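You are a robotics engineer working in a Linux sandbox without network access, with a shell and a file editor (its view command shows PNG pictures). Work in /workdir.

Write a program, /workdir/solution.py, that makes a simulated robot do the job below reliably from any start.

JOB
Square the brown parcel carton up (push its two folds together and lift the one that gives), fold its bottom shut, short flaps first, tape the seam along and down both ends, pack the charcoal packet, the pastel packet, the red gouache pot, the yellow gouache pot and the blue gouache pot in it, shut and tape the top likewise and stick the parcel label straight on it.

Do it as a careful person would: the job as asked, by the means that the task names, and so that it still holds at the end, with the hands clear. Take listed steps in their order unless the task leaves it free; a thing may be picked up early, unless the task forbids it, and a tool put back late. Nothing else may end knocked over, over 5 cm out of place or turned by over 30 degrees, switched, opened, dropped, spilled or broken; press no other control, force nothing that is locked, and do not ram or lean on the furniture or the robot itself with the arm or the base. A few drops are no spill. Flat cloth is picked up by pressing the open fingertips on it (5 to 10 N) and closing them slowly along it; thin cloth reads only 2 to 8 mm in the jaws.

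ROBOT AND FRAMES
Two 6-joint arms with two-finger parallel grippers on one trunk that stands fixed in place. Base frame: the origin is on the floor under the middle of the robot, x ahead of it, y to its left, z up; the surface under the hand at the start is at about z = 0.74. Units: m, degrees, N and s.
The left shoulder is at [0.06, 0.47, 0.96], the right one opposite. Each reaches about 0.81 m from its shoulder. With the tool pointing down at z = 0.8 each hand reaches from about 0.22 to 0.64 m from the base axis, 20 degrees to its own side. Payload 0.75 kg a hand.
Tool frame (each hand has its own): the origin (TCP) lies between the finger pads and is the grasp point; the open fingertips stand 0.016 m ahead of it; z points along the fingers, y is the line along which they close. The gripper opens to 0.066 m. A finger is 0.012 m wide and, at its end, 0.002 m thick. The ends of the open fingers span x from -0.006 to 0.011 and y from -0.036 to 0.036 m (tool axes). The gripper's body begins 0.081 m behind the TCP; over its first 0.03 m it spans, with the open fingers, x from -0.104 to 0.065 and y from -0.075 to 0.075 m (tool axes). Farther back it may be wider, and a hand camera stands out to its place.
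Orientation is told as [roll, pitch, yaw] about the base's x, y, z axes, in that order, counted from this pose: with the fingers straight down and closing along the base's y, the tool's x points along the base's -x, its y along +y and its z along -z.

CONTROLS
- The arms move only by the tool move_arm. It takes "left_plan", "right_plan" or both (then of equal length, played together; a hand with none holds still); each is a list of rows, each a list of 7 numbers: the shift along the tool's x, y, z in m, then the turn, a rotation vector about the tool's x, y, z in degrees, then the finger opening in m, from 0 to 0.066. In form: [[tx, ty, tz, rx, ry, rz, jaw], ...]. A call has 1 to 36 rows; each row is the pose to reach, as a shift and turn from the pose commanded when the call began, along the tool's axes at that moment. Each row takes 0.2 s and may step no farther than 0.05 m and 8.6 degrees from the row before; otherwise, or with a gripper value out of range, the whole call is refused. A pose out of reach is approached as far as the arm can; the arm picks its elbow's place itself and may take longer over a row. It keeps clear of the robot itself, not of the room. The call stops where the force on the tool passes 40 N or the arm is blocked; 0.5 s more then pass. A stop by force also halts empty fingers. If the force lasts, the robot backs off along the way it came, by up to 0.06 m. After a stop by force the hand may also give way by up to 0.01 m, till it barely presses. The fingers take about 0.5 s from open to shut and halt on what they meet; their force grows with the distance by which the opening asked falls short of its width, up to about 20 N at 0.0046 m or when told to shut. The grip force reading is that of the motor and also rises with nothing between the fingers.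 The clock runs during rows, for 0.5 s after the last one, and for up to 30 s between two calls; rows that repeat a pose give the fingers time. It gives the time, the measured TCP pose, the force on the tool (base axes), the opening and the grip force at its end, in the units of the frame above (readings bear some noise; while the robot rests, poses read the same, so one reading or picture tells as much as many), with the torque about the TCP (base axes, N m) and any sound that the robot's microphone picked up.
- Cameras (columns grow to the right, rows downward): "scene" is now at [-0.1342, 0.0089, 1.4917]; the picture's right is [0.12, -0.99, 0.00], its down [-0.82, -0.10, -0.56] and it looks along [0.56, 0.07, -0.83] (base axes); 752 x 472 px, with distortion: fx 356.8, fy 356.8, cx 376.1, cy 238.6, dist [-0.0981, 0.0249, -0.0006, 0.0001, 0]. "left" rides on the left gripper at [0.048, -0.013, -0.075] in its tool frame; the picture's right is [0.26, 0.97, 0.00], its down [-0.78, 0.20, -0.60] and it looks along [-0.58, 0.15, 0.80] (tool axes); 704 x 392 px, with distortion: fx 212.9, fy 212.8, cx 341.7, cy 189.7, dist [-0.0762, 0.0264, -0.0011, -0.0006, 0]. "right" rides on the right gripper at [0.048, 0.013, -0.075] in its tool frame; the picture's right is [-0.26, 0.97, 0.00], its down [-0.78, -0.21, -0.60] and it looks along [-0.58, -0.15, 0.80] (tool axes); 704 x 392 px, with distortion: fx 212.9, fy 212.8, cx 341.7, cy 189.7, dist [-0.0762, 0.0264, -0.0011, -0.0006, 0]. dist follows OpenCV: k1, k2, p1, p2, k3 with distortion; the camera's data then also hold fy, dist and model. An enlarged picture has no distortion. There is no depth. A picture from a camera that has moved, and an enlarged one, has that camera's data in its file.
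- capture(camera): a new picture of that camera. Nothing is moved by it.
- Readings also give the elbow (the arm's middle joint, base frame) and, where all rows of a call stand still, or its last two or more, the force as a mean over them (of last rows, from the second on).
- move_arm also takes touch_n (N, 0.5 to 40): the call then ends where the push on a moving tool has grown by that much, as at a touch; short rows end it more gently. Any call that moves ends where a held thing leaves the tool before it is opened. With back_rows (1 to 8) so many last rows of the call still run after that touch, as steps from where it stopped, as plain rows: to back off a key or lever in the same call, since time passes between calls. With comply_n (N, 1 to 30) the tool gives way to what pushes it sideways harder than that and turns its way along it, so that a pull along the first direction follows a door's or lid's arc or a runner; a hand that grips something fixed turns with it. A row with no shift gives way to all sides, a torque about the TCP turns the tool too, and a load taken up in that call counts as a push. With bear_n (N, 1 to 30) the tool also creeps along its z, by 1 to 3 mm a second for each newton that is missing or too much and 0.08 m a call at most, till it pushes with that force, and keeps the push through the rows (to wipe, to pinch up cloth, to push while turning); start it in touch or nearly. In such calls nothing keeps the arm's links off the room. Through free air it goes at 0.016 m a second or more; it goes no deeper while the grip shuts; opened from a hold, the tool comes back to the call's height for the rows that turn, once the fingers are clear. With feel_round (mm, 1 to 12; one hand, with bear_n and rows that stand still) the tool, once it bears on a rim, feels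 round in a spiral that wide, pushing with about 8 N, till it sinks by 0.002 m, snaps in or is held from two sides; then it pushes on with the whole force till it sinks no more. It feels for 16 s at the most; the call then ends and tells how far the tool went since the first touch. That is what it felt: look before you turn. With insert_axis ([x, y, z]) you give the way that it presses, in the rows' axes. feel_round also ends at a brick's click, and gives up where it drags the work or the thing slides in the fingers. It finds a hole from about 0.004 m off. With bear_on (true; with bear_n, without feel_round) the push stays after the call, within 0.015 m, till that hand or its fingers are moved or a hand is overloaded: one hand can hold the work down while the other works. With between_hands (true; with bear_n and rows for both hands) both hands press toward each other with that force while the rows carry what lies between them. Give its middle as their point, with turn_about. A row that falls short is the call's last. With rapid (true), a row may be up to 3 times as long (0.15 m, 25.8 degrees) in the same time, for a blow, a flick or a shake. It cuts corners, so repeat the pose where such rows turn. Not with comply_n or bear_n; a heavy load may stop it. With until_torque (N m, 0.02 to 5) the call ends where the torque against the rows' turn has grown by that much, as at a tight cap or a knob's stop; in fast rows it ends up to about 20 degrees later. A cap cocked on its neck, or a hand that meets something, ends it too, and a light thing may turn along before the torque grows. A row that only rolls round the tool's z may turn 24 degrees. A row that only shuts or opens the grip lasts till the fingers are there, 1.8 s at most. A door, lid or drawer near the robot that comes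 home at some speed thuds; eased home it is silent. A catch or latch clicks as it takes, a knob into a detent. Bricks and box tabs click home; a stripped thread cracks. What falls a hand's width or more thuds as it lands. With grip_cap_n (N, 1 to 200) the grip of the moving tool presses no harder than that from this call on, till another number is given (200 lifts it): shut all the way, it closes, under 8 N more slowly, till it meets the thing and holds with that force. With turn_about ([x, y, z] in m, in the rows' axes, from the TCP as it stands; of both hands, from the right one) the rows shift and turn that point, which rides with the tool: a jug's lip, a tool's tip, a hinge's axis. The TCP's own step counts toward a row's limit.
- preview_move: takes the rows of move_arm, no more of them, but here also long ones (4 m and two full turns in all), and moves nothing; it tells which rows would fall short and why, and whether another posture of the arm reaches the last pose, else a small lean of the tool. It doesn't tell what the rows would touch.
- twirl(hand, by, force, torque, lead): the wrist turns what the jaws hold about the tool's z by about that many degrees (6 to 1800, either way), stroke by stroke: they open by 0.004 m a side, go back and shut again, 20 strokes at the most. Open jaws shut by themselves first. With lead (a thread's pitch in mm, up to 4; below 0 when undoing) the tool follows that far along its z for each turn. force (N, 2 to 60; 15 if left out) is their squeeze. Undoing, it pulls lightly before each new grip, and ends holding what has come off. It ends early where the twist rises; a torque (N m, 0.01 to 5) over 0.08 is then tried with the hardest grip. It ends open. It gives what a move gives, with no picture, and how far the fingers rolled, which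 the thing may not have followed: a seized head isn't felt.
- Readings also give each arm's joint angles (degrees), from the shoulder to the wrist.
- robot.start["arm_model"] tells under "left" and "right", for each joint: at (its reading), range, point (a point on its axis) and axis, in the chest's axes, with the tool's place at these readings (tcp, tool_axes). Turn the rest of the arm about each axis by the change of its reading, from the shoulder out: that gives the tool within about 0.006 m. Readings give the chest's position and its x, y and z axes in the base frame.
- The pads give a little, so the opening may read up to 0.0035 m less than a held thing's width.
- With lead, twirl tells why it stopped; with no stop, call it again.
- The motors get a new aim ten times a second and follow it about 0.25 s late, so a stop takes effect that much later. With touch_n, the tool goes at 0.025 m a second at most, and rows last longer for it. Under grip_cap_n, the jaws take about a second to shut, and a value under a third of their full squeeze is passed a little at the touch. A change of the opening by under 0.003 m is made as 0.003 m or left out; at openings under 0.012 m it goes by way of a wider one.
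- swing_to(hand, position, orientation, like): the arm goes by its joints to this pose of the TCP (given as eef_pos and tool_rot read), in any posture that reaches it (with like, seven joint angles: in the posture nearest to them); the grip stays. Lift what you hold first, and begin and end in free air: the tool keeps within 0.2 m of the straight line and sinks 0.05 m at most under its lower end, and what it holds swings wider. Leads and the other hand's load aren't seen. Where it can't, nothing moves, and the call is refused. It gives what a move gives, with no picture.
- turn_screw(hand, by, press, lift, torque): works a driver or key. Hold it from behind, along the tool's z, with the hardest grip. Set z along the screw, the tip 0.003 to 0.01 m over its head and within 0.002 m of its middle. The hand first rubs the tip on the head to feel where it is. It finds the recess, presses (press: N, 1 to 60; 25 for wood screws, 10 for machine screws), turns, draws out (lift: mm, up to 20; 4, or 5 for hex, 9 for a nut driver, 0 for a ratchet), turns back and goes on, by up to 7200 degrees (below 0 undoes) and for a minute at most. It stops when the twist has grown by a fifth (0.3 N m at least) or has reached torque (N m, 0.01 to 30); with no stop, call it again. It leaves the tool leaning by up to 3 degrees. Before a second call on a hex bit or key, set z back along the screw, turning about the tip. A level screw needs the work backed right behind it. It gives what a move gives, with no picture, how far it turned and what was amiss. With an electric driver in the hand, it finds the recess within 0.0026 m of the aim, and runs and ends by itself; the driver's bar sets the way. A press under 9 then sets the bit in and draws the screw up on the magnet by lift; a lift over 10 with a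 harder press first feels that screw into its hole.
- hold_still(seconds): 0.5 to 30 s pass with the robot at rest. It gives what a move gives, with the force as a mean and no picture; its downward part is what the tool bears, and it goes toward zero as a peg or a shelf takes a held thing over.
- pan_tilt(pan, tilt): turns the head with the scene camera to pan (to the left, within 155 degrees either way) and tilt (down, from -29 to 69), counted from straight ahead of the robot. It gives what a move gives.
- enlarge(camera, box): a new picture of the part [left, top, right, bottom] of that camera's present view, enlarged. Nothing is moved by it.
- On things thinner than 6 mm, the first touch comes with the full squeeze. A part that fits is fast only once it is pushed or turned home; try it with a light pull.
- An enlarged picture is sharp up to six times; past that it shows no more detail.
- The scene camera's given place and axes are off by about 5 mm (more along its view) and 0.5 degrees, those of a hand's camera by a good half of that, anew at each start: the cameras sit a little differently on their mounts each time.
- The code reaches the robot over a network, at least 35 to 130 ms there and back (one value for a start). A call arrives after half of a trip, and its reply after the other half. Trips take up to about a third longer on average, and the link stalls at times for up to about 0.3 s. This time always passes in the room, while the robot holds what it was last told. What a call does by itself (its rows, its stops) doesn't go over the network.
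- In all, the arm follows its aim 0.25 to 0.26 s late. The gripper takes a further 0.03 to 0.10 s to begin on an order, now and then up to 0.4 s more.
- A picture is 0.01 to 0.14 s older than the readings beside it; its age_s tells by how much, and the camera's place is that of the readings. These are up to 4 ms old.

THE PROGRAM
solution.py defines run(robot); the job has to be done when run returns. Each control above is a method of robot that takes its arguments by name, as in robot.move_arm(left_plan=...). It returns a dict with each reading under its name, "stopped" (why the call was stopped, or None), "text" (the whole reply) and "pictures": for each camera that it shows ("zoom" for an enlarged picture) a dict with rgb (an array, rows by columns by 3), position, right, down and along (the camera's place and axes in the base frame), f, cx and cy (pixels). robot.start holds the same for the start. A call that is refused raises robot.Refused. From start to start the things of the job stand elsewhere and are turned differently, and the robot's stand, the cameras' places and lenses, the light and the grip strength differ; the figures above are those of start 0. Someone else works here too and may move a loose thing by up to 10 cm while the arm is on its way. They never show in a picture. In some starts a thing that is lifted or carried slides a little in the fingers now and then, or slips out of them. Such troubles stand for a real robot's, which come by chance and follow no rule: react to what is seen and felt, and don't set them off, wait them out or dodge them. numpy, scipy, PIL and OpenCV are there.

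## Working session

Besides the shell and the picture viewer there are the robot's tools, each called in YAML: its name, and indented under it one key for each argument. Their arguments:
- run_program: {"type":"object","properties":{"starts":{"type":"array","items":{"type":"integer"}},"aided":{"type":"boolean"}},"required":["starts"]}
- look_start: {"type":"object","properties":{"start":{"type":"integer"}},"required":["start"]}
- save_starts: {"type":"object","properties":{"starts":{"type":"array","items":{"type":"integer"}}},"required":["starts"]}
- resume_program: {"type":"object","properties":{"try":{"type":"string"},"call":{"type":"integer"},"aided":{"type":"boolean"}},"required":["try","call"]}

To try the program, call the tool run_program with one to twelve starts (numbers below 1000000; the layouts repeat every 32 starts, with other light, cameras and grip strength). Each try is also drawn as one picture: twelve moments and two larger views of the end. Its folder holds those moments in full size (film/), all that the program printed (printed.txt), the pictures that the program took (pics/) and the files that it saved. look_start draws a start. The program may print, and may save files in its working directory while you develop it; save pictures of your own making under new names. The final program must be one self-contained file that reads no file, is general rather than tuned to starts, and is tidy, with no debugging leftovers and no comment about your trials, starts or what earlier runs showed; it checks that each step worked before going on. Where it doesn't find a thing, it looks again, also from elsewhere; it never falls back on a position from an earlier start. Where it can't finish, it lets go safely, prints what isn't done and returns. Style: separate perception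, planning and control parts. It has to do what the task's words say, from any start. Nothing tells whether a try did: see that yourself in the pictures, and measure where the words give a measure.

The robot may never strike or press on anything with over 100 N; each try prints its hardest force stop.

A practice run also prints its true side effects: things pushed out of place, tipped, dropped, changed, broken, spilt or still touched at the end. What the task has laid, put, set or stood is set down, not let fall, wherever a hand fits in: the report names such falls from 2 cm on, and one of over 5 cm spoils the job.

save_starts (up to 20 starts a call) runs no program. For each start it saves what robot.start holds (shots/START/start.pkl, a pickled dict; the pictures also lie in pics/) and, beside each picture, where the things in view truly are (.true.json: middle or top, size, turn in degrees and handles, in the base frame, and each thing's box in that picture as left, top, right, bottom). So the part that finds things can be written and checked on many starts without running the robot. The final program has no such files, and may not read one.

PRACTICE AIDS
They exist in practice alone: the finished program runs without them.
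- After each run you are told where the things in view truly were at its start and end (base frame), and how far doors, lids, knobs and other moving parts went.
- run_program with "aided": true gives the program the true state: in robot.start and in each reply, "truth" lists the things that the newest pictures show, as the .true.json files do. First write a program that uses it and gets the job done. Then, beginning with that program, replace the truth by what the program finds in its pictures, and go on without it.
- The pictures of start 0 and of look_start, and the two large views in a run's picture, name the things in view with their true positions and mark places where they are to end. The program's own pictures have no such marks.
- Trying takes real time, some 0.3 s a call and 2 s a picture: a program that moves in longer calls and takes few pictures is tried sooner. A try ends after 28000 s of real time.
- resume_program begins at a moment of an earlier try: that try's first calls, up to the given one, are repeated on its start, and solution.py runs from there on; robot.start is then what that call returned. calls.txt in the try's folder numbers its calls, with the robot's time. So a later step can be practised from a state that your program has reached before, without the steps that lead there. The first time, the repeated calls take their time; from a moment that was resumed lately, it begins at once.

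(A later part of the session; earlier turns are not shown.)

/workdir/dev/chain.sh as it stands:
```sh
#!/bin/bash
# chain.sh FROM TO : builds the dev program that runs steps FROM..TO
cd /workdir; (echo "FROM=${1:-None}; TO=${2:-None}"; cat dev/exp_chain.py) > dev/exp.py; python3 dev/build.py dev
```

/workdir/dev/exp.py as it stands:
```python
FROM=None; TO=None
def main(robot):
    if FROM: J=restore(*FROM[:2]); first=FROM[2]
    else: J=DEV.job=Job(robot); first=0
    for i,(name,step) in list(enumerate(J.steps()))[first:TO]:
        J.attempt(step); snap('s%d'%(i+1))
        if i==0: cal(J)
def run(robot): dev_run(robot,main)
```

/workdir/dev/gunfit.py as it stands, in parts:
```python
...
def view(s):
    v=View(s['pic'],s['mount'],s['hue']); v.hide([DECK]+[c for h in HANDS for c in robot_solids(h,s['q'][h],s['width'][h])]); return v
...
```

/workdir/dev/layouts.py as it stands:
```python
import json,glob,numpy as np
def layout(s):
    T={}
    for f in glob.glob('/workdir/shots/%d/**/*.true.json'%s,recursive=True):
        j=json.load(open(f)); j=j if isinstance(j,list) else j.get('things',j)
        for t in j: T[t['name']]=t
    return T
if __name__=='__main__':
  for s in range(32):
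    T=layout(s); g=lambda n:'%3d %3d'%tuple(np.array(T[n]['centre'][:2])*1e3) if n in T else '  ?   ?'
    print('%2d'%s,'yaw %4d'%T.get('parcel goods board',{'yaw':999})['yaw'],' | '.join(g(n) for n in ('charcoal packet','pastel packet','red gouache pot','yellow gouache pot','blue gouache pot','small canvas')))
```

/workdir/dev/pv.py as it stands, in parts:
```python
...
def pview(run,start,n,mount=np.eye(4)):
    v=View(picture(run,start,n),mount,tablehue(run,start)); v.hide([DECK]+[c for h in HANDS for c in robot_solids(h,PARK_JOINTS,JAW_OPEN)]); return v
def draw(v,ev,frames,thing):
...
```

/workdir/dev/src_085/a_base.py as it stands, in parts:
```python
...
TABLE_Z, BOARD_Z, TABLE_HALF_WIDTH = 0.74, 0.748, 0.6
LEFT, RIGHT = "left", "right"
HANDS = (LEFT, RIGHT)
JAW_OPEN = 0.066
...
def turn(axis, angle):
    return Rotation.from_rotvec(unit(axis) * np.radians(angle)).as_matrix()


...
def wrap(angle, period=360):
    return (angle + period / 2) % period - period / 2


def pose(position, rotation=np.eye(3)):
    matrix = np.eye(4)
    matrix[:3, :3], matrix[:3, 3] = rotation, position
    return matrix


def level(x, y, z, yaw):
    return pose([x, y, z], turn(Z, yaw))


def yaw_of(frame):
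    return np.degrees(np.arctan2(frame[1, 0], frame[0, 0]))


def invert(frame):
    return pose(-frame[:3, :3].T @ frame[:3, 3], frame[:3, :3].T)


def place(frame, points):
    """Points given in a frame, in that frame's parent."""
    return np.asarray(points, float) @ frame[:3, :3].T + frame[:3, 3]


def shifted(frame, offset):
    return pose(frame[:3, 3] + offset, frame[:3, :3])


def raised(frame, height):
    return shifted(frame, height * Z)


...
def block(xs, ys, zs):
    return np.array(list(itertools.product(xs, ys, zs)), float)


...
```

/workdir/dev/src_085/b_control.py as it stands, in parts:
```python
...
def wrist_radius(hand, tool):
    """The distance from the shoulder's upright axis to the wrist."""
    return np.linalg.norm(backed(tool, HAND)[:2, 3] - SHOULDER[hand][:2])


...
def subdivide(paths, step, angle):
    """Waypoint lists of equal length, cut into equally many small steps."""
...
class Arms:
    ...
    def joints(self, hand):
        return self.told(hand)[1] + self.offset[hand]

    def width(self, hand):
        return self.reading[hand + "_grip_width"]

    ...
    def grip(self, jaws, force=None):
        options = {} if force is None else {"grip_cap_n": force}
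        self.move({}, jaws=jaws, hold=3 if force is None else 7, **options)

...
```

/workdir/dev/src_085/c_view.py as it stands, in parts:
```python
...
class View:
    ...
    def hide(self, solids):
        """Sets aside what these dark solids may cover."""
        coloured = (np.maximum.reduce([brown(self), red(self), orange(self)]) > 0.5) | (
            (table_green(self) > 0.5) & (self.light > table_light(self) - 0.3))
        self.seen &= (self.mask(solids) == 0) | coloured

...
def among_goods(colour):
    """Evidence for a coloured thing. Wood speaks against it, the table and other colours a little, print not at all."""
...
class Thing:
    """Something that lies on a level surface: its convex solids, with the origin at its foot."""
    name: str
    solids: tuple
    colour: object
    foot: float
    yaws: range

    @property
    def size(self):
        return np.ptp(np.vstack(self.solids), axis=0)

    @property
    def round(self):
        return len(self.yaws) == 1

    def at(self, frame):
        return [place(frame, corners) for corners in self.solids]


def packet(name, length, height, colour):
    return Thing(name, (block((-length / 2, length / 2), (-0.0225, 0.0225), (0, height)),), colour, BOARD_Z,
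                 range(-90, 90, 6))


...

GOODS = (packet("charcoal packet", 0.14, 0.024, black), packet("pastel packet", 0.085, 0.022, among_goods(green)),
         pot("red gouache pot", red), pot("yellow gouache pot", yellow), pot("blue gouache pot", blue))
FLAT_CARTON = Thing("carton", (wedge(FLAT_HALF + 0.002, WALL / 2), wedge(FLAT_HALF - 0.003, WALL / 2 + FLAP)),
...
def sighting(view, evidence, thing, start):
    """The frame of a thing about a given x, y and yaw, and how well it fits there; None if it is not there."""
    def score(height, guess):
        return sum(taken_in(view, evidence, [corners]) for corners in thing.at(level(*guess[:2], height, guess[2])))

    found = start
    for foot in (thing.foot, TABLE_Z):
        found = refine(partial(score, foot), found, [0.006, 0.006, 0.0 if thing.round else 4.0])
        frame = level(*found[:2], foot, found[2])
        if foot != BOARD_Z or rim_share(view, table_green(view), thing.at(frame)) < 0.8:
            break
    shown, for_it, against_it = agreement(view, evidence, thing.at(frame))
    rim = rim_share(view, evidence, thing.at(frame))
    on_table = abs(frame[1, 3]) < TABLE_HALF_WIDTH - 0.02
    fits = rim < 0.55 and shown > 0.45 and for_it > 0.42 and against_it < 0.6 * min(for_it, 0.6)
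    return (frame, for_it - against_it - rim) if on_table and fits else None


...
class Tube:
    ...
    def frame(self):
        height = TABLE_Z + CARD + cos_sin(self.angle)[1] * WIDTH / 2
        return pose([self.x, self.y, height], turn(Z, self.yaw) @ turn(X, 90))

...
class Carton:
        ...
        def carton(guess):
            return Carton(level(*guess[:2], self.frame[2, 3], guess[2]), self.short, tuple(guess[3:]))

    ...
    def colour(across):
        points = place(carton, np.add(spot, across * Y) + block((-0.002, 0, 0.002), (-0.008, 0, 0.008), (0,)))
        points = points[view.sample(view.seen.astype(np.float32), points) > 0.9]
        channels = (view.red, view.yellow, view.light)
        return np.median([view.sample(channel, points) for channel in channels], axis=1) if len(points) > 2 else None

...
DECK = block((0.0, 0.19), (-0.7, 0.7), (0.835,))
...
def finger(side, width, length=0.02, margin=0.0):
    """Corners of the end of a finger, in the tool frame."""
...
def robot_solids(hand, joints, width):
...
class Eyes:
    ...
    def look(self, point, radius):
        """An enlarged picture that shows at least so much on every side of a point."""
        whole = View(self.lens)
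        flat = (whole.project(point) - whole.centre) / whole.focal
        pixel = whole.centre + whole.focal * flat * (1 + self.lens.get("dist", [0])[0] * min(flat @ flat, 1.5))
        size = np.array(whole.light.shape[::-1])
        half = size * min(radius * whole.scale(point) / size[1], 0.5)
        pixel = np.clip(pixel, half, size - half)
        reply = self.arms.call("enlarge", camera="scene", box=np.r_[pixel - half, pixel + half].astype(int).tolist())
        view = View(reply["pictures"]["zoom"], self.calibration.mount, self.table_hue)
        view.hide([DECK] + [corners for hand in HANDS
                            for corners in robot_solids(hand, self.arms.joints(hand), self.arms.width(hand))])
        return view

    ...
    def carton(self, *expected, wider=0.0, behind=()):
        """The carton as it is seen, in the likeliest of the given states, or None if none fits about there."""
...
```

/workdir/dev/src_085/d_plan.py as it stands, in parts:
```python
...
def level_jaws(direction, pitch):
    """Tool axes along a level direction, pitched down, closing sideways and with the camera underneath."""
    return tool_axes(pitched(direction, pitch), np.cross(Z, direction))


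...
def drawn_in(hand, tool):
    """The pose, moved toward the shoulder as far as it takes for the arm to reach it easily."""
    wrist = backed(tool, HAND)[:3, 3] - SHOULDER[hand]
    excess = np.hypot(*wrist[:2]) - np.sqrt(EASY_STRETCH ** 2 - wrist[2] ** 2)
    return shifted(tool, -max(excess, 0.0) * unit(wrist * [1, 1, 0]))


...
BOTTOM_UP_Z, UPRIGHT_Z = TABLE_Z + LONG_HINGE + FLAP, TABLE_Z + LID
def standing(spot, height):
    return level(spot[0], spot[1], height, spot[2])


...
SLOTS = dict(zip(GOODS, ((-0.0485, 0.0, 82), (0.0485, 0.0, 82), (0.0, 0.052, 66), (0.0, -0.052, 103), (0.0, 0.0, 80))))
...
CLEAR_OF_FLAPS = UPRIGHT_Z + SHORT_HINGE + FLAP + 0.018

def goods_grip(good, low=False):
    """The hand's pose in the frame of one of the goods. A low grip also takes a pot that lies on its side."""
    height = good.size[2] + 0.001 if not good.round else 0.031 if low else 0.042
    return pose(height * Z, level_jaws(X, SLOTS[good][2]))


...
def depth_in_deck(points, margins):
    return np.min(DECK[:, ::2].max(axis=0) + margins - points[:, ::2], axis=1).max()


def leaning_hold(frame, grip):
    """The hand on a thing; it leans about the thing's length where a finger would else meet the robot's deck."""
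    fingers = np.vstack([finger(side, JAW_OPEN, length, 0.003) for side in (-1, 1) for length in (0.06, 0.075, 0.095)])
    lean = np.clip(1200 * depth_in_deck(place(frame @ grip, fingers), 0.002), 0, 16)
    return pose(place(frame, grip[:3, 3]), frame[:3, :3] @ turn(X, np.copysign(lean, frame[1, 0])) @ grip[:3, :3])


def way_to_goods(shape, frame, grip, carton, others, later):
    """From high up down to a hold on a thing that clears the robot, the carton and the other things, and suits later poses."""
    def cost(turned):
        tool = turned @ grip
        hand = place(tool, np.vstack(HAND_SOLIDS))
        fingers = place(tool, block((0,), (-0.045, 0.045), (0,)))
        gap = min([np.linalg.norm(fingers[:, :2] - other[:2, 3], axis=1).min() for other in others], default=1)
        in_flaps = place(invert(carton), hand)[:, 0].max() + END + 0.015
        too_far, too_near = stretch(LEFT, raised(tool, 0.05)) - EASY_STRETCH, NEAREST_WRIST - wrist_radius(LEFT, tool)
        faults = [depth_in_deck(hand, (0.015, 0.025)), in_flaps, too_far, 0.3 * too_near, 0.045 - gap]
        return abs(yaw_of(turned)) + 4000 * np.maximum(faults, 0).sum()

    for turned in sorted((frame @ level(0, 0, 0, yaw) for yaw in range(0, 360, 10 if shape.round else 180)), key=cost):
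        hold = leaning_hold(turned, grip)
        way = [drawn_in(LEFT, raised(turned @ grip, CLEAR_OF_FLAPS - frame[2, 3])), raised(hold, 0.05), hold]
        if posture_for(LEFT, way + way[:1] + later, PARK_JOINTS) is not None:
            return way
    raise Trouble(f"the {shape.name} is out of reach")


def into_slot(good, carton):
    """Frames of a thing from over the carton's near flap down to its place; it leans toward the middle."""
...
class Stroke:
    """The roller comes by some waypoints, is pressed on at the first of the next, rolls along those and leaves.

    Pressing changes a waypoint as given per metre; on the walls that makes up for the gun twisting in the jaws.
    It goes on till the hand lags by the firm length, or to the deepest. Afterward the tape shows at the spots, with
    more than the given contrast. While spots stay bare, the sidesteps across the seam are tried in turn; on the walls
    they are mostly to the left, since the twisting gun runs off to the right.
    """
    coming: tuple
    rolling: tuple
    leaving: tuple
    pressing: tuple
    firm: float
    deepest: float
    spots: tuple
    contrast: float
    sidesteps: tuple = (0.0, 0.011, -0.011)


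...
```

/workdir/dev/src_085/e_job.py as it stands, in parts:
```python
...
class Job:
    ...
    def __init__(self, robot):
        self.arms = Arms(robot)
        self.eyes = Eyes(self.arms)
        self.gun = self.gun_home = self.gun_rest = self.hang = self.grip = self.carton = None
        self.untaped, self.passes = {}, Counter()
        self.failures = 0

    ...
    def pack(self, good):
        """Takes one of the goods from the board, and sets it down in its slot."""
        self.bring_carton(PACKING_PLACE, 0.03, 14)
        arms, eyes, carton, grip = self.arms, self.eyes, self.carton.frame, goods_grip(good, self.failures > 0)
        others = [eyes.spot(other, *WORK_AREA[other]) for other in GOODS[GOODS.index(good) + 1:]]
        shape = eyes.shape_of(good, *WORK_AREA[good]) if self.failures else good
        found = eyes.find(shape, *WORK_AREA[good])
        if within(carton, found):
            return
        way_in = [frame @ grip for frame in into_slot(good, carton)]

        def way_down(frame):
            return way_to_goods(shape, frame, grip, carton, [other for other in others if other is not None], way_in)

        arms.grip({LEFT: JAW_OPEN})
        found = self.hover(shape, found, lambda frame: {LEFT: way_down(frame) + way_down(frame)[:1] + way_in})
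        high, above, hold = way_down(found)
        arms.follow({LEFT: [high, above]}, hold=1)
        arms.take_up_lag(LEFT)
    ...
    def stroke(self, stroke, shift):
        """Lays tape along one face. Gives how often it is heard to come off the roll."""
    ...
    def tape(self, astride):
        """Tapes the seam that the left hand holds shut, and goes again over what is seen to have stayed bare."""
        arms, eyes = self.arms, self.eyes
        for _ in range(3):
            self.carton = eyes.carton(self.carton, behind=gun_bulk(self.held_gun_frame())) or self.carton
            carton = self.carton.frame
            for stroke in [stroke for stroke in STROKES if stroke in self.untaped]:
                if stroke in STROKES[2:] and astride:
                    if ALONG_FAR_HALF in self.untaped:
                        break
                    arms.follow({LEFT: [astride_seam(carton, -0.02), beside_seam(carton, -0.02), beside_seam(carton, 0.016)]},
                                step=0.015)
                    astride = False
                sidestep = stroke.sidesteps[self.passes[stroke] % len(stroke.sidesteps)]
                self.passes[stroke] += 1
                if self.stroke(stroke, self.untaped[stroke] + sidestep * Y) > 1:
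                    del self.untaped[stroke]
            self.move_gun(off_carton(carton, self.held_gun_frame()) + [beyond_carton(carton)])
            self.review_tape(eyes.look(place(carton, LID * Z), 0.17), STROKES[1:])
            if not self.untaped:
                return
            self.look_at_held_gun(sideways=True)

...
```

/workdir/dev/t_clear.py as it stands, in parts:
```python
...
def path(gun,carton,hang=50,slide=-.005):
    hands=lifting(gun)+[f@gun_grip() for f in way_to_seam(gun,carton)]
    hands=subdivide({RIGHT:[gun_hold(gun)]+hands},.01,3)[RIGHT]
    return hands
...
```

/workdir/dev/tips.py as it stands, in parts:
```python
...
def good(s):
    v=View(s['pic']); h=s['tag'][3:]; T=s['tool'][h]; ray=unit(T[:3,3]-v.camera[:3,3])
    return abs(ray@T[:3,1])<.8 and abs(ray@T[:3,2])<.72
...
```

View /workdir/dev/a.png

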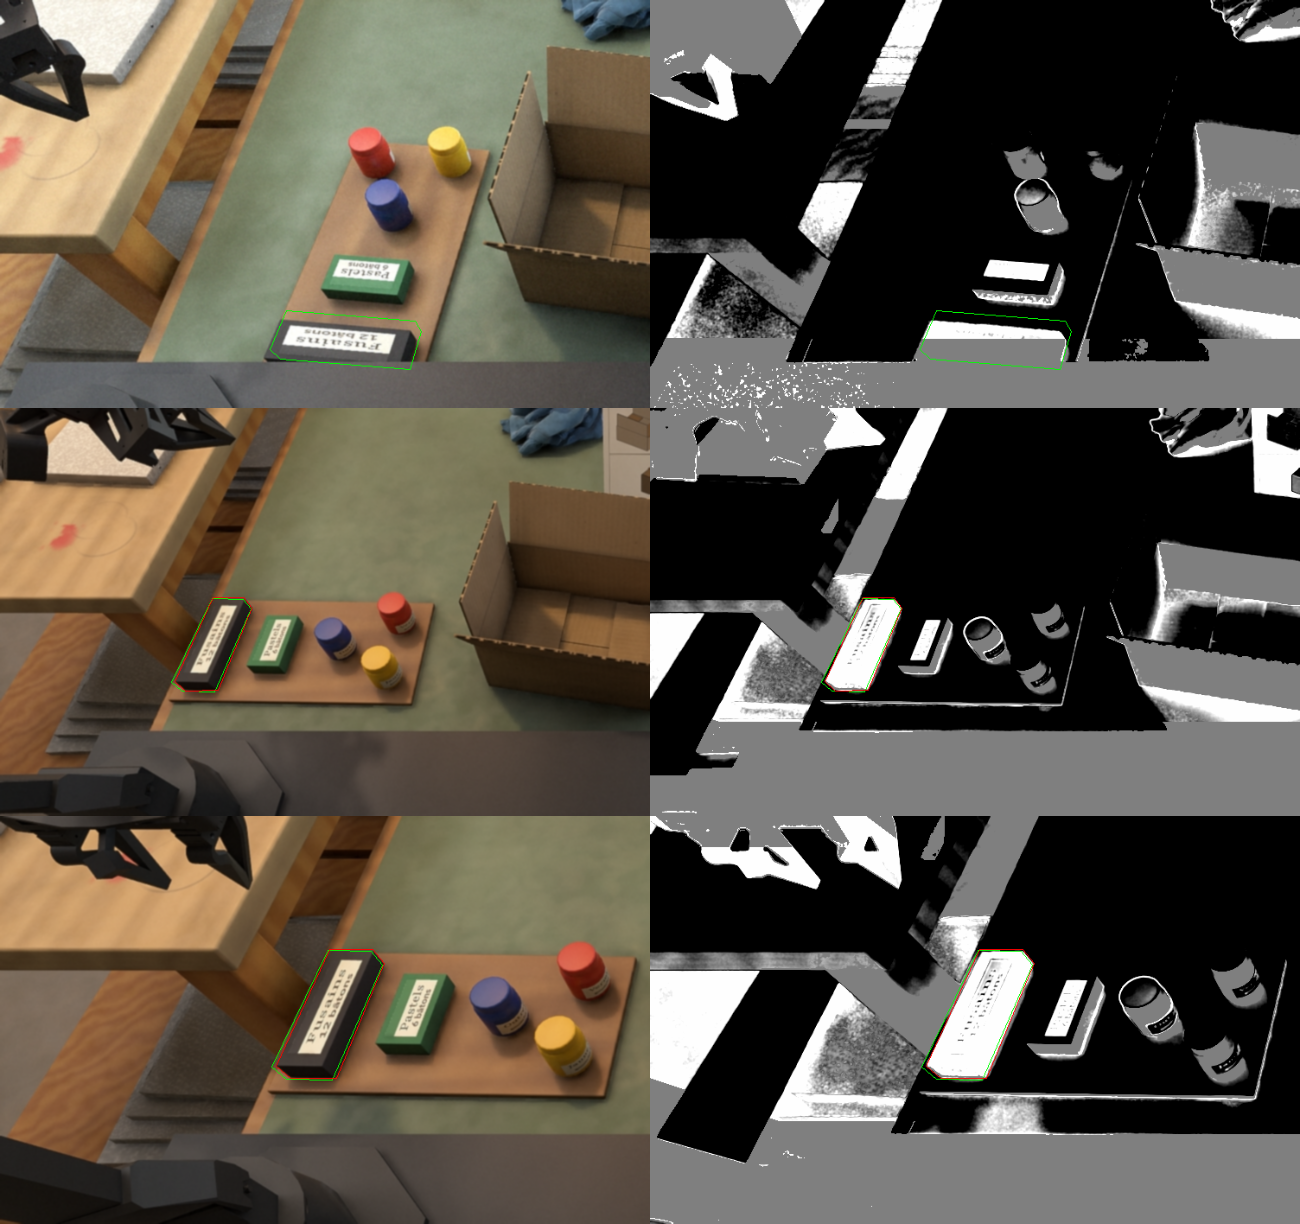

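```bash
cd /workdir; python3 dev/layouts.py | awk '{print}' | cut -c1-75; cat > /tmp/e1.py <<'EOF'
import sys; sys.path.insert(0,'/workdir/dev'); from ed import *
sub(C,'''    """Something that lies on a level surface: its convex solids, with the origin at its foot."""
    name: str
    solids: tuple
    colour: object
    foot: float
    yaws: range
''','''    """Something that lies on a level surface: its convex solids, with the origin at its foot.

    At least the given share of what is seen of it has its colour.
    """
    name: str
    solids: tuple
    colour: object
    foot: float
    yaws: range
    share: float = 0.42
''')
sub(C,'''def packet(name, length, height, colour):
    return Thing(name, (block((-length / 2, length / 2), (-0.0225, 0.0225), (0, height)),), colour, BOARD_Z,
                 range(-90, 90, 6))
''','''def packet(name, length, height, colour, share):
    return Thing(name, (block((-length / 2, length / 2), (-0.0225, 0.0225), (0, height)),), colour, BOARD_Z,
                 range(-90, 90, 6), share)
''')
sub(C,'''GOODS = (packet("charcoal packet", 0.14, 0.024, black), packet("pastel packet", 0.085, 0.022, among_goods(green)),
''','''GOODS = (packet("charcoal packet", 0.14, 0.024, black, 0.66),
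         packet("pastel packet", 0.085, 0.022, among_goods(green), 0.42),
''')
sub(C,'''shown > 0.45 and for_it > 0.42 and''','''shown > 0.33 and for_it > thing.share and''')
sub(C,'''        view.hide([DECK] + [corners for hand in HANDS
                            for corners in robot_solids(hand, self.arms.joints(hand), self.arms.width(hand))])''','''        arms = [corners for hand in HANDS for corners in robot_solids(hand, self.arms.joints(hand), self.arms.width(hand))]
        view.hide([DECK - 0.008 * X] + arms)''')
sub(P,'''def goods_grip(good, low=False):
    """The hand's pose in the frame of one of the goods. A low grip also takes a pot that lies on its side."""
    height = good.size[2] + 0.001 if not good.round else 0.031 if low else 0.042
    return pose(height * Z, level_jaws(X, SLOTS[good][2]))
''','''def overhang(frame):
    """How far a hand that spans a thing reaches past the table's side, where other furniture may stand."""
    return max(frame[1, 3] + 0.075 * abs(frame[0, 0]) - TABLE_HALF_WIDTH, 0.0)


def goods_grip(good, frame, low):
    """The hand's pose in the frame of one of the goods.

    A low grip also takes a pot that lies on its side. A packet at the table's side is taken nearer to the robot.
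    """
    pitch = SLOTS[good][2]
    if good.round:
        return pose((0.031 if low else 0.042) * Z, level_jaws(X, pitch))
    nearer = min(overhang(frame), 0.22 * good.size[0])
    return pose([-nearer, 0.0, good.size[2] + 0.001], level_jaws(X, pitch + 420 * nearer))
''')
sub(P,'''    """The hand on a thing; it leans about the thing's length where a finger would else meet the robot's deck."""''',
'''    """The hand on a thing; it leans about the thing's length, away from the robot's deck and from the table's side."""''')
sub(P,'''    lean = np.clip(1200 * depth_in_deck(place(frame @ grip, fingers), 0.002), 0, 16)
    return pose(place(frame, grip[:3, 3]), frame[:3, :3] @ turn(X, np.copysign(lean, frame[1, 0])) @ grip[:3, :3])
''','''    in_deck = max(depth_in_deck(place(frame @ grip, fingers), 0.002), 0.0)
    lean = np.clip(np.copysign(1200 * in_deck, frame[1, 0]) + np.copysign(500 * overhang(frame), frame[0, 0]), -16, 16)
    return pose(place(frame, grip[:3, 3]), frame[:3, :3] @ turn(X, lean) @ grip[:3, :3])
''')
sub(P,'''        way = [drawn_in(LEFT, raised(turned @ grip, CLEAR_OF_FLAPS - frame[2, 3])), raised(hold, 0.05), hold]
''','''        high = shifted(turned @ grip, (CLEAR_OF_FLAPS - frame[2, 3]) * Z - overhang(turned) * Y)
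        way = [drawn_in(LEFT, high), raised(hold, 0.05), hold]
''')
sub(J,'''        arms, eyes, carton, grip = self.arms, self.eyes, self.carton.frame, goods_grip(good, self.failures > 0)
''','''        arms, eyes, carton = self.arms, self.eyes, self.carton.frame
''')
sub(J,'''        way_in = [frame @ grip for frame in into_slot(good, carton)]
''','''        grip = goods_grip(good, found, low=self.failures > 0)
        way_in = [frame @ grip for frame in into_slot(good, carton)]
''')
EOF
python3 /tmp/e1.py; sed -i 's/v.hide(\[DECK\]/v.hide([DECK-0.008*X]/' dev/pv.py; cd dev; python3 pv.py; grep -n goods_grip *.py | head; ls t_*.py
```

```text
 0 yaw  999 259 335 | 333 378 | 453 499 | 498 422 | 410 423 |   ?   ?
 1 yaw  999 321 366 | 404 384 | 556 462 | 575 374 | 492 403 |   ?   ?
 2 yaw  999 564 374 | 479 370 | 317 316 | 312 406 | 389 365 |   ?   ?
 3 yaw  102 249 374 | 332 392 | 484 471 | 503 383 | 420 411 | 630 720
 4 yaw -101 512 368 | 428 385 | 258 372 | 275 461 | 340 402 |   ?   ?
 5 yaw  -59 528 525 | 456 481 | 338 357 | 291 434 | 379 434 |   ?   ?
 6 yaw  999 494 353 | 409 348 | 246 295 | 242 385 | 319 344 |   ?   ?
 7 yaw  999 310 381 | 392 401 | 542 484 | 563 397 | 480 423 |   ?   ?
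 8 yaw  999 545 393 | 460 384 | 301 322 | 292 412 | 371 375 |   ?   ?
 9 yaw  999 316 402 | 398 380 | 569 380 | 545 293 | 485 356 |   ?   ?
10 yaw  -87 544 383 | 459 379 | 297 325 | 292 415 | 369 374 |   ?   ?
11 yaw  999 507 371 | 422 373 | 256 331 | 258 421 | 332 375 |   ?   ?
12 yaw   62 323 472 | 398 432 | 565 394 | 522 314 | 477 389 |   ?   ?
13 yaw  -47 529 479 | 467 421 | 377 276 | 316 341 | 401 360 |   ?   ?
14 yaw  999 270 429 | 354 420 | 523 449 | 514 359 | 444 411 |   ?   ?
15 yaw  999 558 364 | 477 391 | 307 401 | 336 486 | 392 420 |   ?   ?
16 yaw  999 536 395 | 451 393 | 287 342 | 284 432 | 361 390 |   ?   ?
17 yaw  999 534 363 | 456 398 | 288 424 | 325 506 | 374 435 |   ?   ?
18 yaw  999 241 369 | 325 356 | 495 375 | 481 286 | 414 342 |   ?   ?
19 yaw  999 319 443 | 392 400 | 557 355 | 512 278 | 470 355 |   ?   ?
20 yaw  999 542 382 | 458 372 | 299 309 | 289 398 | 369 362 |   ?   ?
21 yaw  -86 553 415 | 468 409 | 306 354 | 301 444 | 378 404 |   ?   ?
22 yaw   77 300 418 | 383 398 | 554 404 | 533 317 | 471 378 |   ?   ?
23 yaw  -92 545 395 | 460 398 | 294 359 | 297 449 | 370 401 |   ?   ?
24 yaw  -77 528 380 | 445 361 | 294 280 | 274 367 | 357 341 |   ?   ?
25 yaw  -90 502 420 | 417 420 | 251 375 | 252 465 | 327 420 |   ?   ?
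26 yaw  -94 539 373 | 454 379 | 286 346 | 293 436 | 364 385 |   ?   ?
27 yaw  999 225 354 | 310 346 | 479 375 | 470 285 | 400 337 |   ?   ?
28 yaw   -1 348 574 | 347 489 | 389 323 | 299 324 | 345 399 |   ?   ?
29 yaw  -90 483 368 | 398 368 | 233 323 | 233 413 | 308 368 |   ?   ?
30 yaw  107 289 341 | 370 365 | 516 455 | 541 369 | 456 391 |   ?   ?
31 yaw  -94 515 329 | 431 335 | 263 301 | 269 391 | 341 341 |   ?   ?
27 626 [ 0.218  0.362 84.   ] (array([0.213, 0.358, 0.748]), 85, np.float64(0.96))
       [0.38 0.97 0.01]
27 626 [ 0.69   0.586 -6.   ] None
27 626 [ 0.262  0.11  60.   ] None
27 626 [0.454 0.142 6.   ] None
  true [0.61 0.62 0.36] 0.0
27 623 [ 0.218  0.362 84.   ] (array([0.214, 0.358, 0.748]), 85, np.float64(0.98))
       [0.41 0.99 0.  ]
27 623 [ 0.406  0.586 12.   ] None
27 623 [ 0.61   0.586 -6.   ] None
  true [0.61 0.65 0.33] 0.0032404406999351912
28 390 [0.35  0.566 0.   ] (array([0.35 , 0.572, 0.748]), 0, np.float64(0.82))
       [1.   0.92 0.03]
  true [1.   0.9  0.06] 0.06909090909090909
28 393 [0.348 0.566 0.   ] (array([0.35 , 0.571, 0.748]), 0, np.float64(0.86))
       [1.   0.94 0.02]
  true [1.   0.9  0.05] 0.07946127946127945
final_072.py:1502:def goods_grip(good, low=False):
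final_072.py:2120:        arms, eyes, carton, grip = self.arms, self.eyes, self.carton.frame, goods_grip(good, self.failures > 0)
final_085.py:1541:def goods_grip(good, low=False):
final_085.py:2174:        arms, eyes, carton, grip = self.arms, self.eyes, self.carton.frame, goods_grip(good, self.failures > 0)
packtest.py:4:    grip=goods_grip(g); later=[f@grip for f in into_slot(g,C)]; print(g.name)
t_aside.py
t_astr.py
t_card.py
t_clear.py
t_clear2.py
t_feed.py
t_g.py
t_gun.py
t_hang.py
t_lab.py
t_leaf.py
t_moved.py
t_p2.py
t_p3.py
t_p4.py
t_p5.py
t_p6.py
t_p7.py
t_peaks.py
t_room.py
t_things.py
t_wall.py
```

```bash
cd /workdir; sed -i 's/shown > 0.33 and for_it/shown > 0.36 and for_it/' dev/src/c_view.py; cat dev/packtest.py; cat dev/t_things.py | head -30; cat dev/exp_chain.py
```

```text
from ds import *
C=standing([.36,.05,-99],UPRIGHT_Z)
for g in GOODS:
    grip=goods_grip(g); later=[f@grip for f in into_slot(g,C)]; print(g.name)
    for y in (.28,.36,.44,.52):
        o=[]
        for x in (.225,.24,.255,.29,.35,.5,.56,.6):
          s=''
          for yaw in ((0,) if g.round else (60,85,-85,-60)):
            try:
                w=way_to_goods(g,level(x,y,BOARD_Z,yaw),grip,C,[],later); T=w[2]@invert(grip); lean=np.degrees(np.arccos(min(1,T[2,2])))*np.sign(T[0,2])
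                s+=('%d,r%d'%(yaw_of(T),1e3*wrist_radius(LEFT,w[2])) if g.round else 'f' if abs(wrap(yaw_of(T)-yaw))>90 else '.')+('(%d)'%lean if abs(lean)>1 else '')
            except Trouble: s+='X'
          o.append(s)
        print('  ',y,*o,sep='  ')
exec(open('/workdir/dev/ds.py').read())
ims=[]
for st in [0,1,2,5,6,7,9,10,12,13]:
    S={s['tag']:s for s in shots(42,None,st)}; T=S['gun']['truth']; th=hue(st,42); R=[]
    for tag,things,near,reach in(('flat',[FLAT_CARTON],[.37,.03],.15),('goods',GOODS,[.4,.42],.22),('gun',[GUN,LABEL],[.38,-.36],.2)):
        v=View(S[tag]['pic'],table_hue=th); v.hide([DECK])
        for t in things:
            F=locate(v,t,near,reach); n={'tape gun':'red tape gun','label':'parcel label','carton':'carton back wall'}.get(t.name,t.name)
            if F is None: print(st,'none',t.name); continue
            if n in T:
                c=np.array(T[n]['centre'][:2]); y=T[n].get('yaw',0)
                if t is FLAT_CARTON: y=T['carton inside']['yaw']; c=c-.0845*np.array(cos_sin(y))
                R.append((t,F,c,y,v,agreement(v,v.only_seen(t.colour(v)),t.at(F))))
    def res(x):
        o=[]
        for t,F,c,y,v,a in R:
            P=F[:3,3]+t.size[2]*.6*Z; v.camera=v.told; px=v.project(P); v.camera=v.told@Calibration._unpack(np.r_[x,np.zeros(12)])[0]; o+=list((v.on_level(px,P[2])[:2]-c)*1e3)
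        return np.r_[o,x]
    r=least_squares(res,np.zeros(6)); e=r.fun[:-6].reshape(-1,2)
    print('%2d'%st,' | '.join('%s %+.0f %+.0f %+.0f %d/%d'%(t.name[:3],*d,wrap(yaw_of(F)-y,90)*(len(t.yaws)>1),a[1]*100,a[2]*100) for (t,F,c,y,v,a),d in zip(R,e)))
def main(robot):
    if FROM: J=restore(*FROM[:2]); first=FROM[2]
    else: J=DEV.job=Job(robot); first=0
    for i,(name,step) in list(enumerate(J.steps()))[first:TO]:
        J.attempt(step); snap('s%d'%(i+1))
        if i==0: cal(J)
def run(robot): dev_run(robot,main)
```

```bash
cd /workdir/dev; cat > packtest.py <<'EOF'
from ds import *
from layouts import layout
C=standing([.36,.05,-99],UPRIGHT_Z)
NB=np.array([[.352,.611],[.526,.598]])
def cloud(T,jaw=JAW_OPEN):
    B=[block((-.03,.03),(-.075,.075),(-.16,-.081)),block((-.104,0),(-.025,.025),(-.12,-.081)),block((0,.065),(-.02,.02),(-.11,-.07))]+[finger(s,jaw,.095) for s in(-1,1)]
    return place(T,np.vstack([(b[:,None]*w+b[None]*(1-w)).reshape(-1,3) for b in B for w in(.5,.25,.1)]))
def nb(P): 
    ye=np.interp(P[:,0],*NB.T); d=np.column_stack([.352-P[:,0],ye-P[:,1],P[:,2]-.86,.82-P[:,2]]); return np.where(d.max(1)>0,np.linalg.norm(np.maximum(d,0),axis=1),d.max(1)).min()
for s in range(32):
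    T=layout(s); o=[]
    Fs=[level(*T[g.name]['centre'][:2],BOARD_Z,0 if g.round else wrap(T[g.name]['yaw'],180)) if g.name in T else None for g in GOODS]
    for i,(g,F) in enumerate(zip(GOODS,Fs)):
        if F is None: o.append('?'); continue
        grip=goods_grip(g,F,False); later=[f@grip for f in into_slot(g,C)]
        try:
            w=way_to_goods(g,F,grip,C,[f for f in Fs[i+1:] if f is not None],later); H=w[2]@invert(grip); lean=np.degrees(np.arccos(min(1,H[2,2])))
            path=subdivide({0:w},.01,3)[0]+subdivide({0:[w[2],w[0]]},.01,3)[0]
            o.append('%4d l%2d r%3d d%3d n%3d'%(yaw_of(H),lean,1e3*wrist_radius(LEFT,w[2]),-1e3*max(depth_in_deck(cloud(t),0) for t in path),1e3*min(nb(cloud(t)) for t in path)))
        except Trouble: o.append('X')
    print('%2d'%s,' | '.join(o))
EOF
python3 packtest.py
```

```text
 0  -59 l 8 r230 d  7 n193 |  -59 l 0 r267 d 54 n155 |    0 l 0 r312 d158 n 32 |    0 l 0 r485 d260 n101 |    0 l 0 r318 d136 n108
 1  -78 l 0 r266 d 48 n165 |  -78 l 0 r343 d129 n141 |    0 l 0 r414 d261 n 61 |    0 l 0 r568 d300 n149 |    0 l 0 r402 d218 n122
 2  -87 l 0 r507 d296 n143 |  -87 l 0 r423 d211 n150 |    0 l 0 r233 d 25 n224 |    0 l 0 r303 d 74 n129 |    0 l 0 r312 d115 n167
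 3  -78 l14 r238 d  4 n168 |  -78 l 0 r271 d 58 n138 |    0 l 0 r342 d189 n 57 |    0 l 0 r495 d265 n140 |    0 l 0 r330 d146 n119
 4   79 l 0 r465 d238 n136 |   79 l 0 r379 d154 n126 | -109 l 0 r226 d 12 n152 |    0 l 0 r260 d 37 n 80 |    0 l 0 r254 d 66 n134
 5  -59 l 0 r460 d246 n -1 |  -59 l 0 r383 d174 n 43 |    0 l 0 r226 d 43 n180 |    0 l 0 r278 d 53 n102 |    0 l 0 r286 d105 n 99
 6  -87 l 0 r441 d226 n166 |  -87 l 0 r360 d141 n177 | -120 l 1 r255 d  6 n227 |    0 l 0 r242 d 34 n163 |    0 l 0 r257 d 47 n193
 7  -76 l 0 r251 d 36 n154 |  -76 l 0 r327 d116 n125 |    0 l 0 r400 d247 n 40 |    0 l 0 r552 d302 n126 |    0 l 0 r388 d206 n103
 8  -84 l 0 r484 d274 n124 |  -84 l 0 r401 d189 n137 |    0 l 0 r217 d 15 n221 |    0 l 0 r282 d 54 n124 |    0 l 0 r292 d 97 n159
 9   75 l 0 r266 d 42 n119 |   75 l 0 r350 d122 n132 |    0 l 0 r437 d274 n143 |    0 l 0 r558 d280 n229 |    0 l 0 r406 d211 n169
10  -87 l 0 r486 d276 n135 |  -87 l 0 r402 d191 n142 |    0 l 0 r212 d 11 n220 |    0 l 0 r282 d 54 n121 |    0 l 0 r290 d 95 n160
11   89 l 0 r464 d241 n135 |   89 l 0 r382 d156 n139 | -109 l 0 r232 d 10 n191 |    0 l 0 r247 d 36 n123 |    0 l 0 r255 d 58 n161
12   62 l 0 r250 d 46 n 47 |   62 l 0 r330 d117 n 81 |    0 l 0 r430 d270 n129 |    0 l 0 r530 d284 n209 |    0 l 0 r390 d203 n137
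13  -46 l 0 r450 d248 n 36 |  -46 l 0 r389 d186 n 96 |  -10 l 0 r297 d 80 n251 |    0 l 0 r327 d 78 n194 |    0 l 0 r325 d127 n171
14  -96 l 0 r213 d 14 n118 |   84 l 0 r301 d 84 n 98 |    0 l 0 r382 d228 n 76 |    0 l 0 r511 d276 n164 |    0 l 0 r354 d170 n117
15   71 l 0 r506 d280 n139 |   71 l 0 r421 d199 n115 |   20 l 0 r196 d 19 n161 |    0 l 0 r321 d 98 n 47 |    0 l 0 r301 d118 n112
16  -88 l 0 r477 d269 n123 |  -88 l 0 r393 d184 n129 |    0 l 0 r193 d  5 n207 |    0 l 0 r271 d 46 n106 |    0 l 0 r278 d 87 n144
17   66 l 0 r481 d254 n141 |   66 l 0 r396 d176 n110 | -100 l 0 r244 d 29 n 91 |    0 l 0 r312 d 87 n 28 |    0 l 0 r281 d100 n 99
18   81 l15 r268 d -1 n166 |   81 l 0 r296 d 53 n164 |    0 l 0 r366 d200 n151 |    0 l 0 r501 d243 n237 |    0 l 0 r343 d140 n188
19   59 l 0 r250 d 42 n 76 |   59 l 0 r331 d111 n114 |    0 l 0 r431 d262 n168 |    0 l 0 r532 d272 n245 |    0 l 0 r392 d196 n171
20  -84 l 0 r482 d271 n135 |  -84 l 0 r401 d187 n149 |    0 l 0 r225 d 13 n234 |    0 l 0 r283 d 51 n138 |    0 l 0 r294 d 95 n172
21  -86 l 0 r491 d284 n102 |  -86 l 0 r407 d199 n111 |    0 l 0 r201 d 19 n189 |    0 l 0 r287 d 63 n 92 |    0 l 0 r290 d104 n129
22   77 l 0 r246 d 27 n108 |   77 l 0 r331 d108 n116 |    0 l 0 r417 d259 n119 |    0 l 0 r540 d285 n206 |    0 l 0 r387 d197 n148
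23   88 l 0 r494 d278 n110 |   88 l 0 r411 d193 n112 |    0 l 0 r188 d 10 n188 |    0 l 0 r282 d 59 n 87 |    0 l 0 r283 d 96 n133
24  -77 l 0 r466 d253 n136 |  -77 l 0 r387 d170 n161 |  -10 l 0 r233 d 10 n261 |    0 l 0 r278 d 37 n171 |    0 l 0 r292 d 83 n194
25  -89 l 0 r442 d237 n 99 |  -89 l 0 r357 d151 n105 | -120 l 0 r232 d 10 n151 |    0 l 0 r237 d 34 n 87 |    0 l 0 r237 d 53 n117
26   86 l 0 r493 d270 n132 |   86 l 0 r409 d185 n132 |    0 l 0 r190 d  4 n203 |    0 l 0 r280 d 55 n100 |    0 l 0 r282 d 90 n149
27  -95 l15 r240 d-11 n196 |   85 l 0 r290 d 41 n176 |    0 l 0 r350 d184 n152 |    0 l 0 r491 d232 n238 |    0 l 0 r332 d126 n194
28   -1 l15 r277 d 67 n  3 |    0 l 0 r259 d 76 n 46 |    0 l 0 r287 d 94 n211 |    0 l 0 r319 d 61 n212 |    0 l 0 r260 d 71 n137
29  -89 l 0 r429 d217 n152 |  -89 l 0 r346 d133 n158 | -130 l10 r271 d  4 n212 |    0 l 0 r225 d 30 n141 |    0 l 0 r236 d 38 n171
30  -73 l 0 r243 d 15 n200 |  -73 l 0 r311 d 93 n163 |    0 l 0 r374 d221 n 70 |    0 l 0 r535 d298 n154 |    0 l 0 r369 d182 n136
31   86 l 0 r483 d246 n178 |   86 l 0 r403 d162 n178 | -109 l 0 r248 d 17 n217 |    0 l 0 r265 d 37 n149 |    0 l 0 r278 d 67 n195
```

```bash
cd /workdir; for d in runs/085_*; do echo $d $(wc -l < $d/calls.txt); done; for r in 081 082 083 084; do for d in runs/${r}_*; do echo $d $(grep -a 'tape 3' $d/printed.txt | sed 's/ *tape 3//' | tr '\n' '|'); done; done | cut -c1-330
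```

```text
runs/085_start26 624
runs/085_start27 768
runs/085_start28 499
runs/085_start29 1001
runs/085_start30 622
runs/085_start31 630
runs/085_start49 647
runs/085_start50 820
runs/085_start53 624
runs/085_start55 669
runs/081_start17
runs/081_start18
runs/081_start21
runs/082_start21
runs/083_start21
runs/084_start21
```

```bash
cd /workdir; grep -n 'def gunrep' -A22 dev/*.py | grep -v final_ | head -40; cat dev/build.py | head -60
```

```text
dev/overlay.py:76:def gunrep(J,w):
dev/overlay.py-77-    if DEV.dry: return
dev/overlay.py-78-    C=trueframe(J.carton.frame); T=truegun(J.arms.measured(RIGHT)@invert(J.grip)); L=invert(C)@T if T is not None else np.eye(4); r=DEV.log[-1][3]
dev/overlay.py-79-    return ' '.join(map(str,(DEV.n,*mm(w[:2]),int(w[2]),'>',*mm(place(L,ROLLER)-LID*Z),round(np.degrees(np.arctan2(-L[2,0],L[0,0]))),'e',*mm(J.roller_lag()@C[:3,:3])[::2],'b',*mm(C[:2,3]),round(yaw_of(C)))))
dev/overlay.py-80-def cal(J): c=J.eyes.calibration; print('cal',len(c.sightings),len(c.touches)//3,mm(c.mount[:3,3]),turn_vector(c.mount[:3,:3]).round(1),c.offset[LEFT].round(1),c.offset[RIGHT].round(1))
dev/overlay.py-81-def tru(name):
dev/overlay.py-82-    t=DEV.truth.get(name); return t and '%s %s y%s t%s'%(name,mm(t.get('centre',t.get('top'))),t.get('yaw'),t.get('tilt'))
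dev/overlay.py-83-def fr(F): return 'None' if F is None else '%s y%.0f'%(mm(F[:3,3]),yaw_of(F))
dev/overlay.py-84-def dev_run(robot,main):
dev/overlay.py-85-    sys.stdout=open('out.txt','w',buffering=1); DEV.dry=getattr(robot,'dry',False) is True; DEV.robot=robot
dev/overlay.py-86-    try: main(robot)
dev/overlay.py-87-    except Exception: print(' < '.join('%s:%d'%(f.name,f.lineno) for f in traceback.extract_tb(sys.exc_info()[2])[::-1][:7]),'\nERROR',repr(sys.exc_info()[1])[:300])
dev/overlay.py-88-    finally:
dev/overlay.py-89-        pickle.dump(DEV.log,open('log.pkl','wb')); pickle.dump(DEV.snaps,open('snap.pkl','wb')); pickle.dump(DEV.shots,open('shots.pkl','wb'))
dev/overlay.py-90-def farwall(J):
dev/overlay.py-91-    C=J.carton.frame; T=C@pose([.17,-.02,LID+.03],level_jaws(-X,88)); J.arms.travel(RIGHT,[raised(T,.04),T]); J.arms.follow({RIGHT:T})
dev/overlay.py-92-    keep('farwall',J.arms.call('capture',camera='right')['pictures']['right'],J.arms); J.arms.follow({RIGHT:raised(T,.04)}); J.park([RIGHT])
dev/overlay.py-93-def inhand(J,good,grip):
dev/overlay.py-94-    t=DEV.now.get(good.name)
dev/overlay.py-95-    if DEV.dry or not t: return
dev/overlay.py-96-    C=trueframe(J.carton.frame); W=J.arms.measured(LEFT)@invert(grip)
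dev/overlay.py-97-    print('    in box',mm(place(invert(C),t['centre'])+[0,0,LID-good.size[2]/2]),'y',round(wrap(t['yaw']-yaw_of(C)-90,180)),'t',t.get('tilt'),'| told',mm(place(invert(J.carton.frame),W[:3,3])+LID*Z),'box',mm(C[:2,3]),round(yaw_of(C)))
dev/overlay.py-98-def holdrep(arms):
"""build.py [dev] -> /workdir/solution.py ; without 'dev' the development lines are left out"""
import sys,glob,re
src=''.join(open(f).read() for f in sorted(glob.glob('/workdir/dev/src/*.py')))
if len(sys.argv)>1:
    src+='\n\n'+open('/workdir/dev/overlay.py').read()+'\n'+open('/workdir/dev/exp.py').read()
else:
    dev=re.compile(r'^\s*((show|angles|pic|inhand|keep|snap)\(|print\((?!f?")|if waypoint\[1\] < 0.02: rep =)')
    src=''.join(l for l in src.splitlines(True) if not dev.match(l))
open('/workdir/solution.py','w').write(src.rstrip()+'\n')
```

```bash
cd /workdir; cat > /tmp/e2.py <<'EOF'
import sys; sys.path.insert(0,'/workdir/dev'); from ed import *
sub(J,'''                sidestep = stroke.sidesteps[self.passes[stroke] % len(stroke.sidesteps)]
                self.passes[stroke] += 1
                if self.stroke(stroke, self.untaped[stroke] + sidestep * Y) > 1:
                    del self.untaped[stroke]
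''','''                sidestep = stroke.sidesteps[self.misses[stroke] % len(stroke.sidesteps)]
                heard = self.stroke(stroke, self.untaped[stroke] + sidestep * Y)
                self.misses[stroke] += not heard
                if heard > 1:
                    del self.untaped[stroke]
''')
s=open(J).read().replace('self.passes','self.misses'); open(J,'w').write(s)
sub(P,"more than the given contrast. While spots stay bare, the sidesteps across the seam are tried in turn; on the walls","more than the given contrast. While no tape is laid, the sidesteps across the seam are tried in turn; on the walls")
EOF
python3 /tmp/e2.py; grep -n misses dev/src/e_job.py; dev/chain.sh; cd dev; LAB='.38 -.44' LY=-7 python3 dry.py '!|TROUBLE|Error|ERROR' | grep -v 'SNAG\|q3min 49\|apart\|body z\|glides' | tail
```

```text
19:        self.untaped, self.misses = {}, Counter()
333:            self.untaped, self.misses = {stroke: np.zeros(3) for stroke in STROKES}, Counter()
338:            loose = min(self.carton.long) < 80 or not self.misses
564:                sidestep = stroke.sidesteps[self.misses[stroke] % len(stroke.sidesteps)]
566:                self.misses[stroke] += not heard
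   ! right over deck z 0.840 in put_gun_down:2408 arms.follow({RIGHT: lowering}, step=0.012)
   ! right over deck z 0.840 in grip:480 self.move({}, jaws=jaws, hold=3 if force is None else 7, **o
   ! right over deck z 0.840 in let_go_of_gun:1954 self.arms.follow({RIGHT: raised(self.arms.wanted(RIGHT), np.
 t 1167
```

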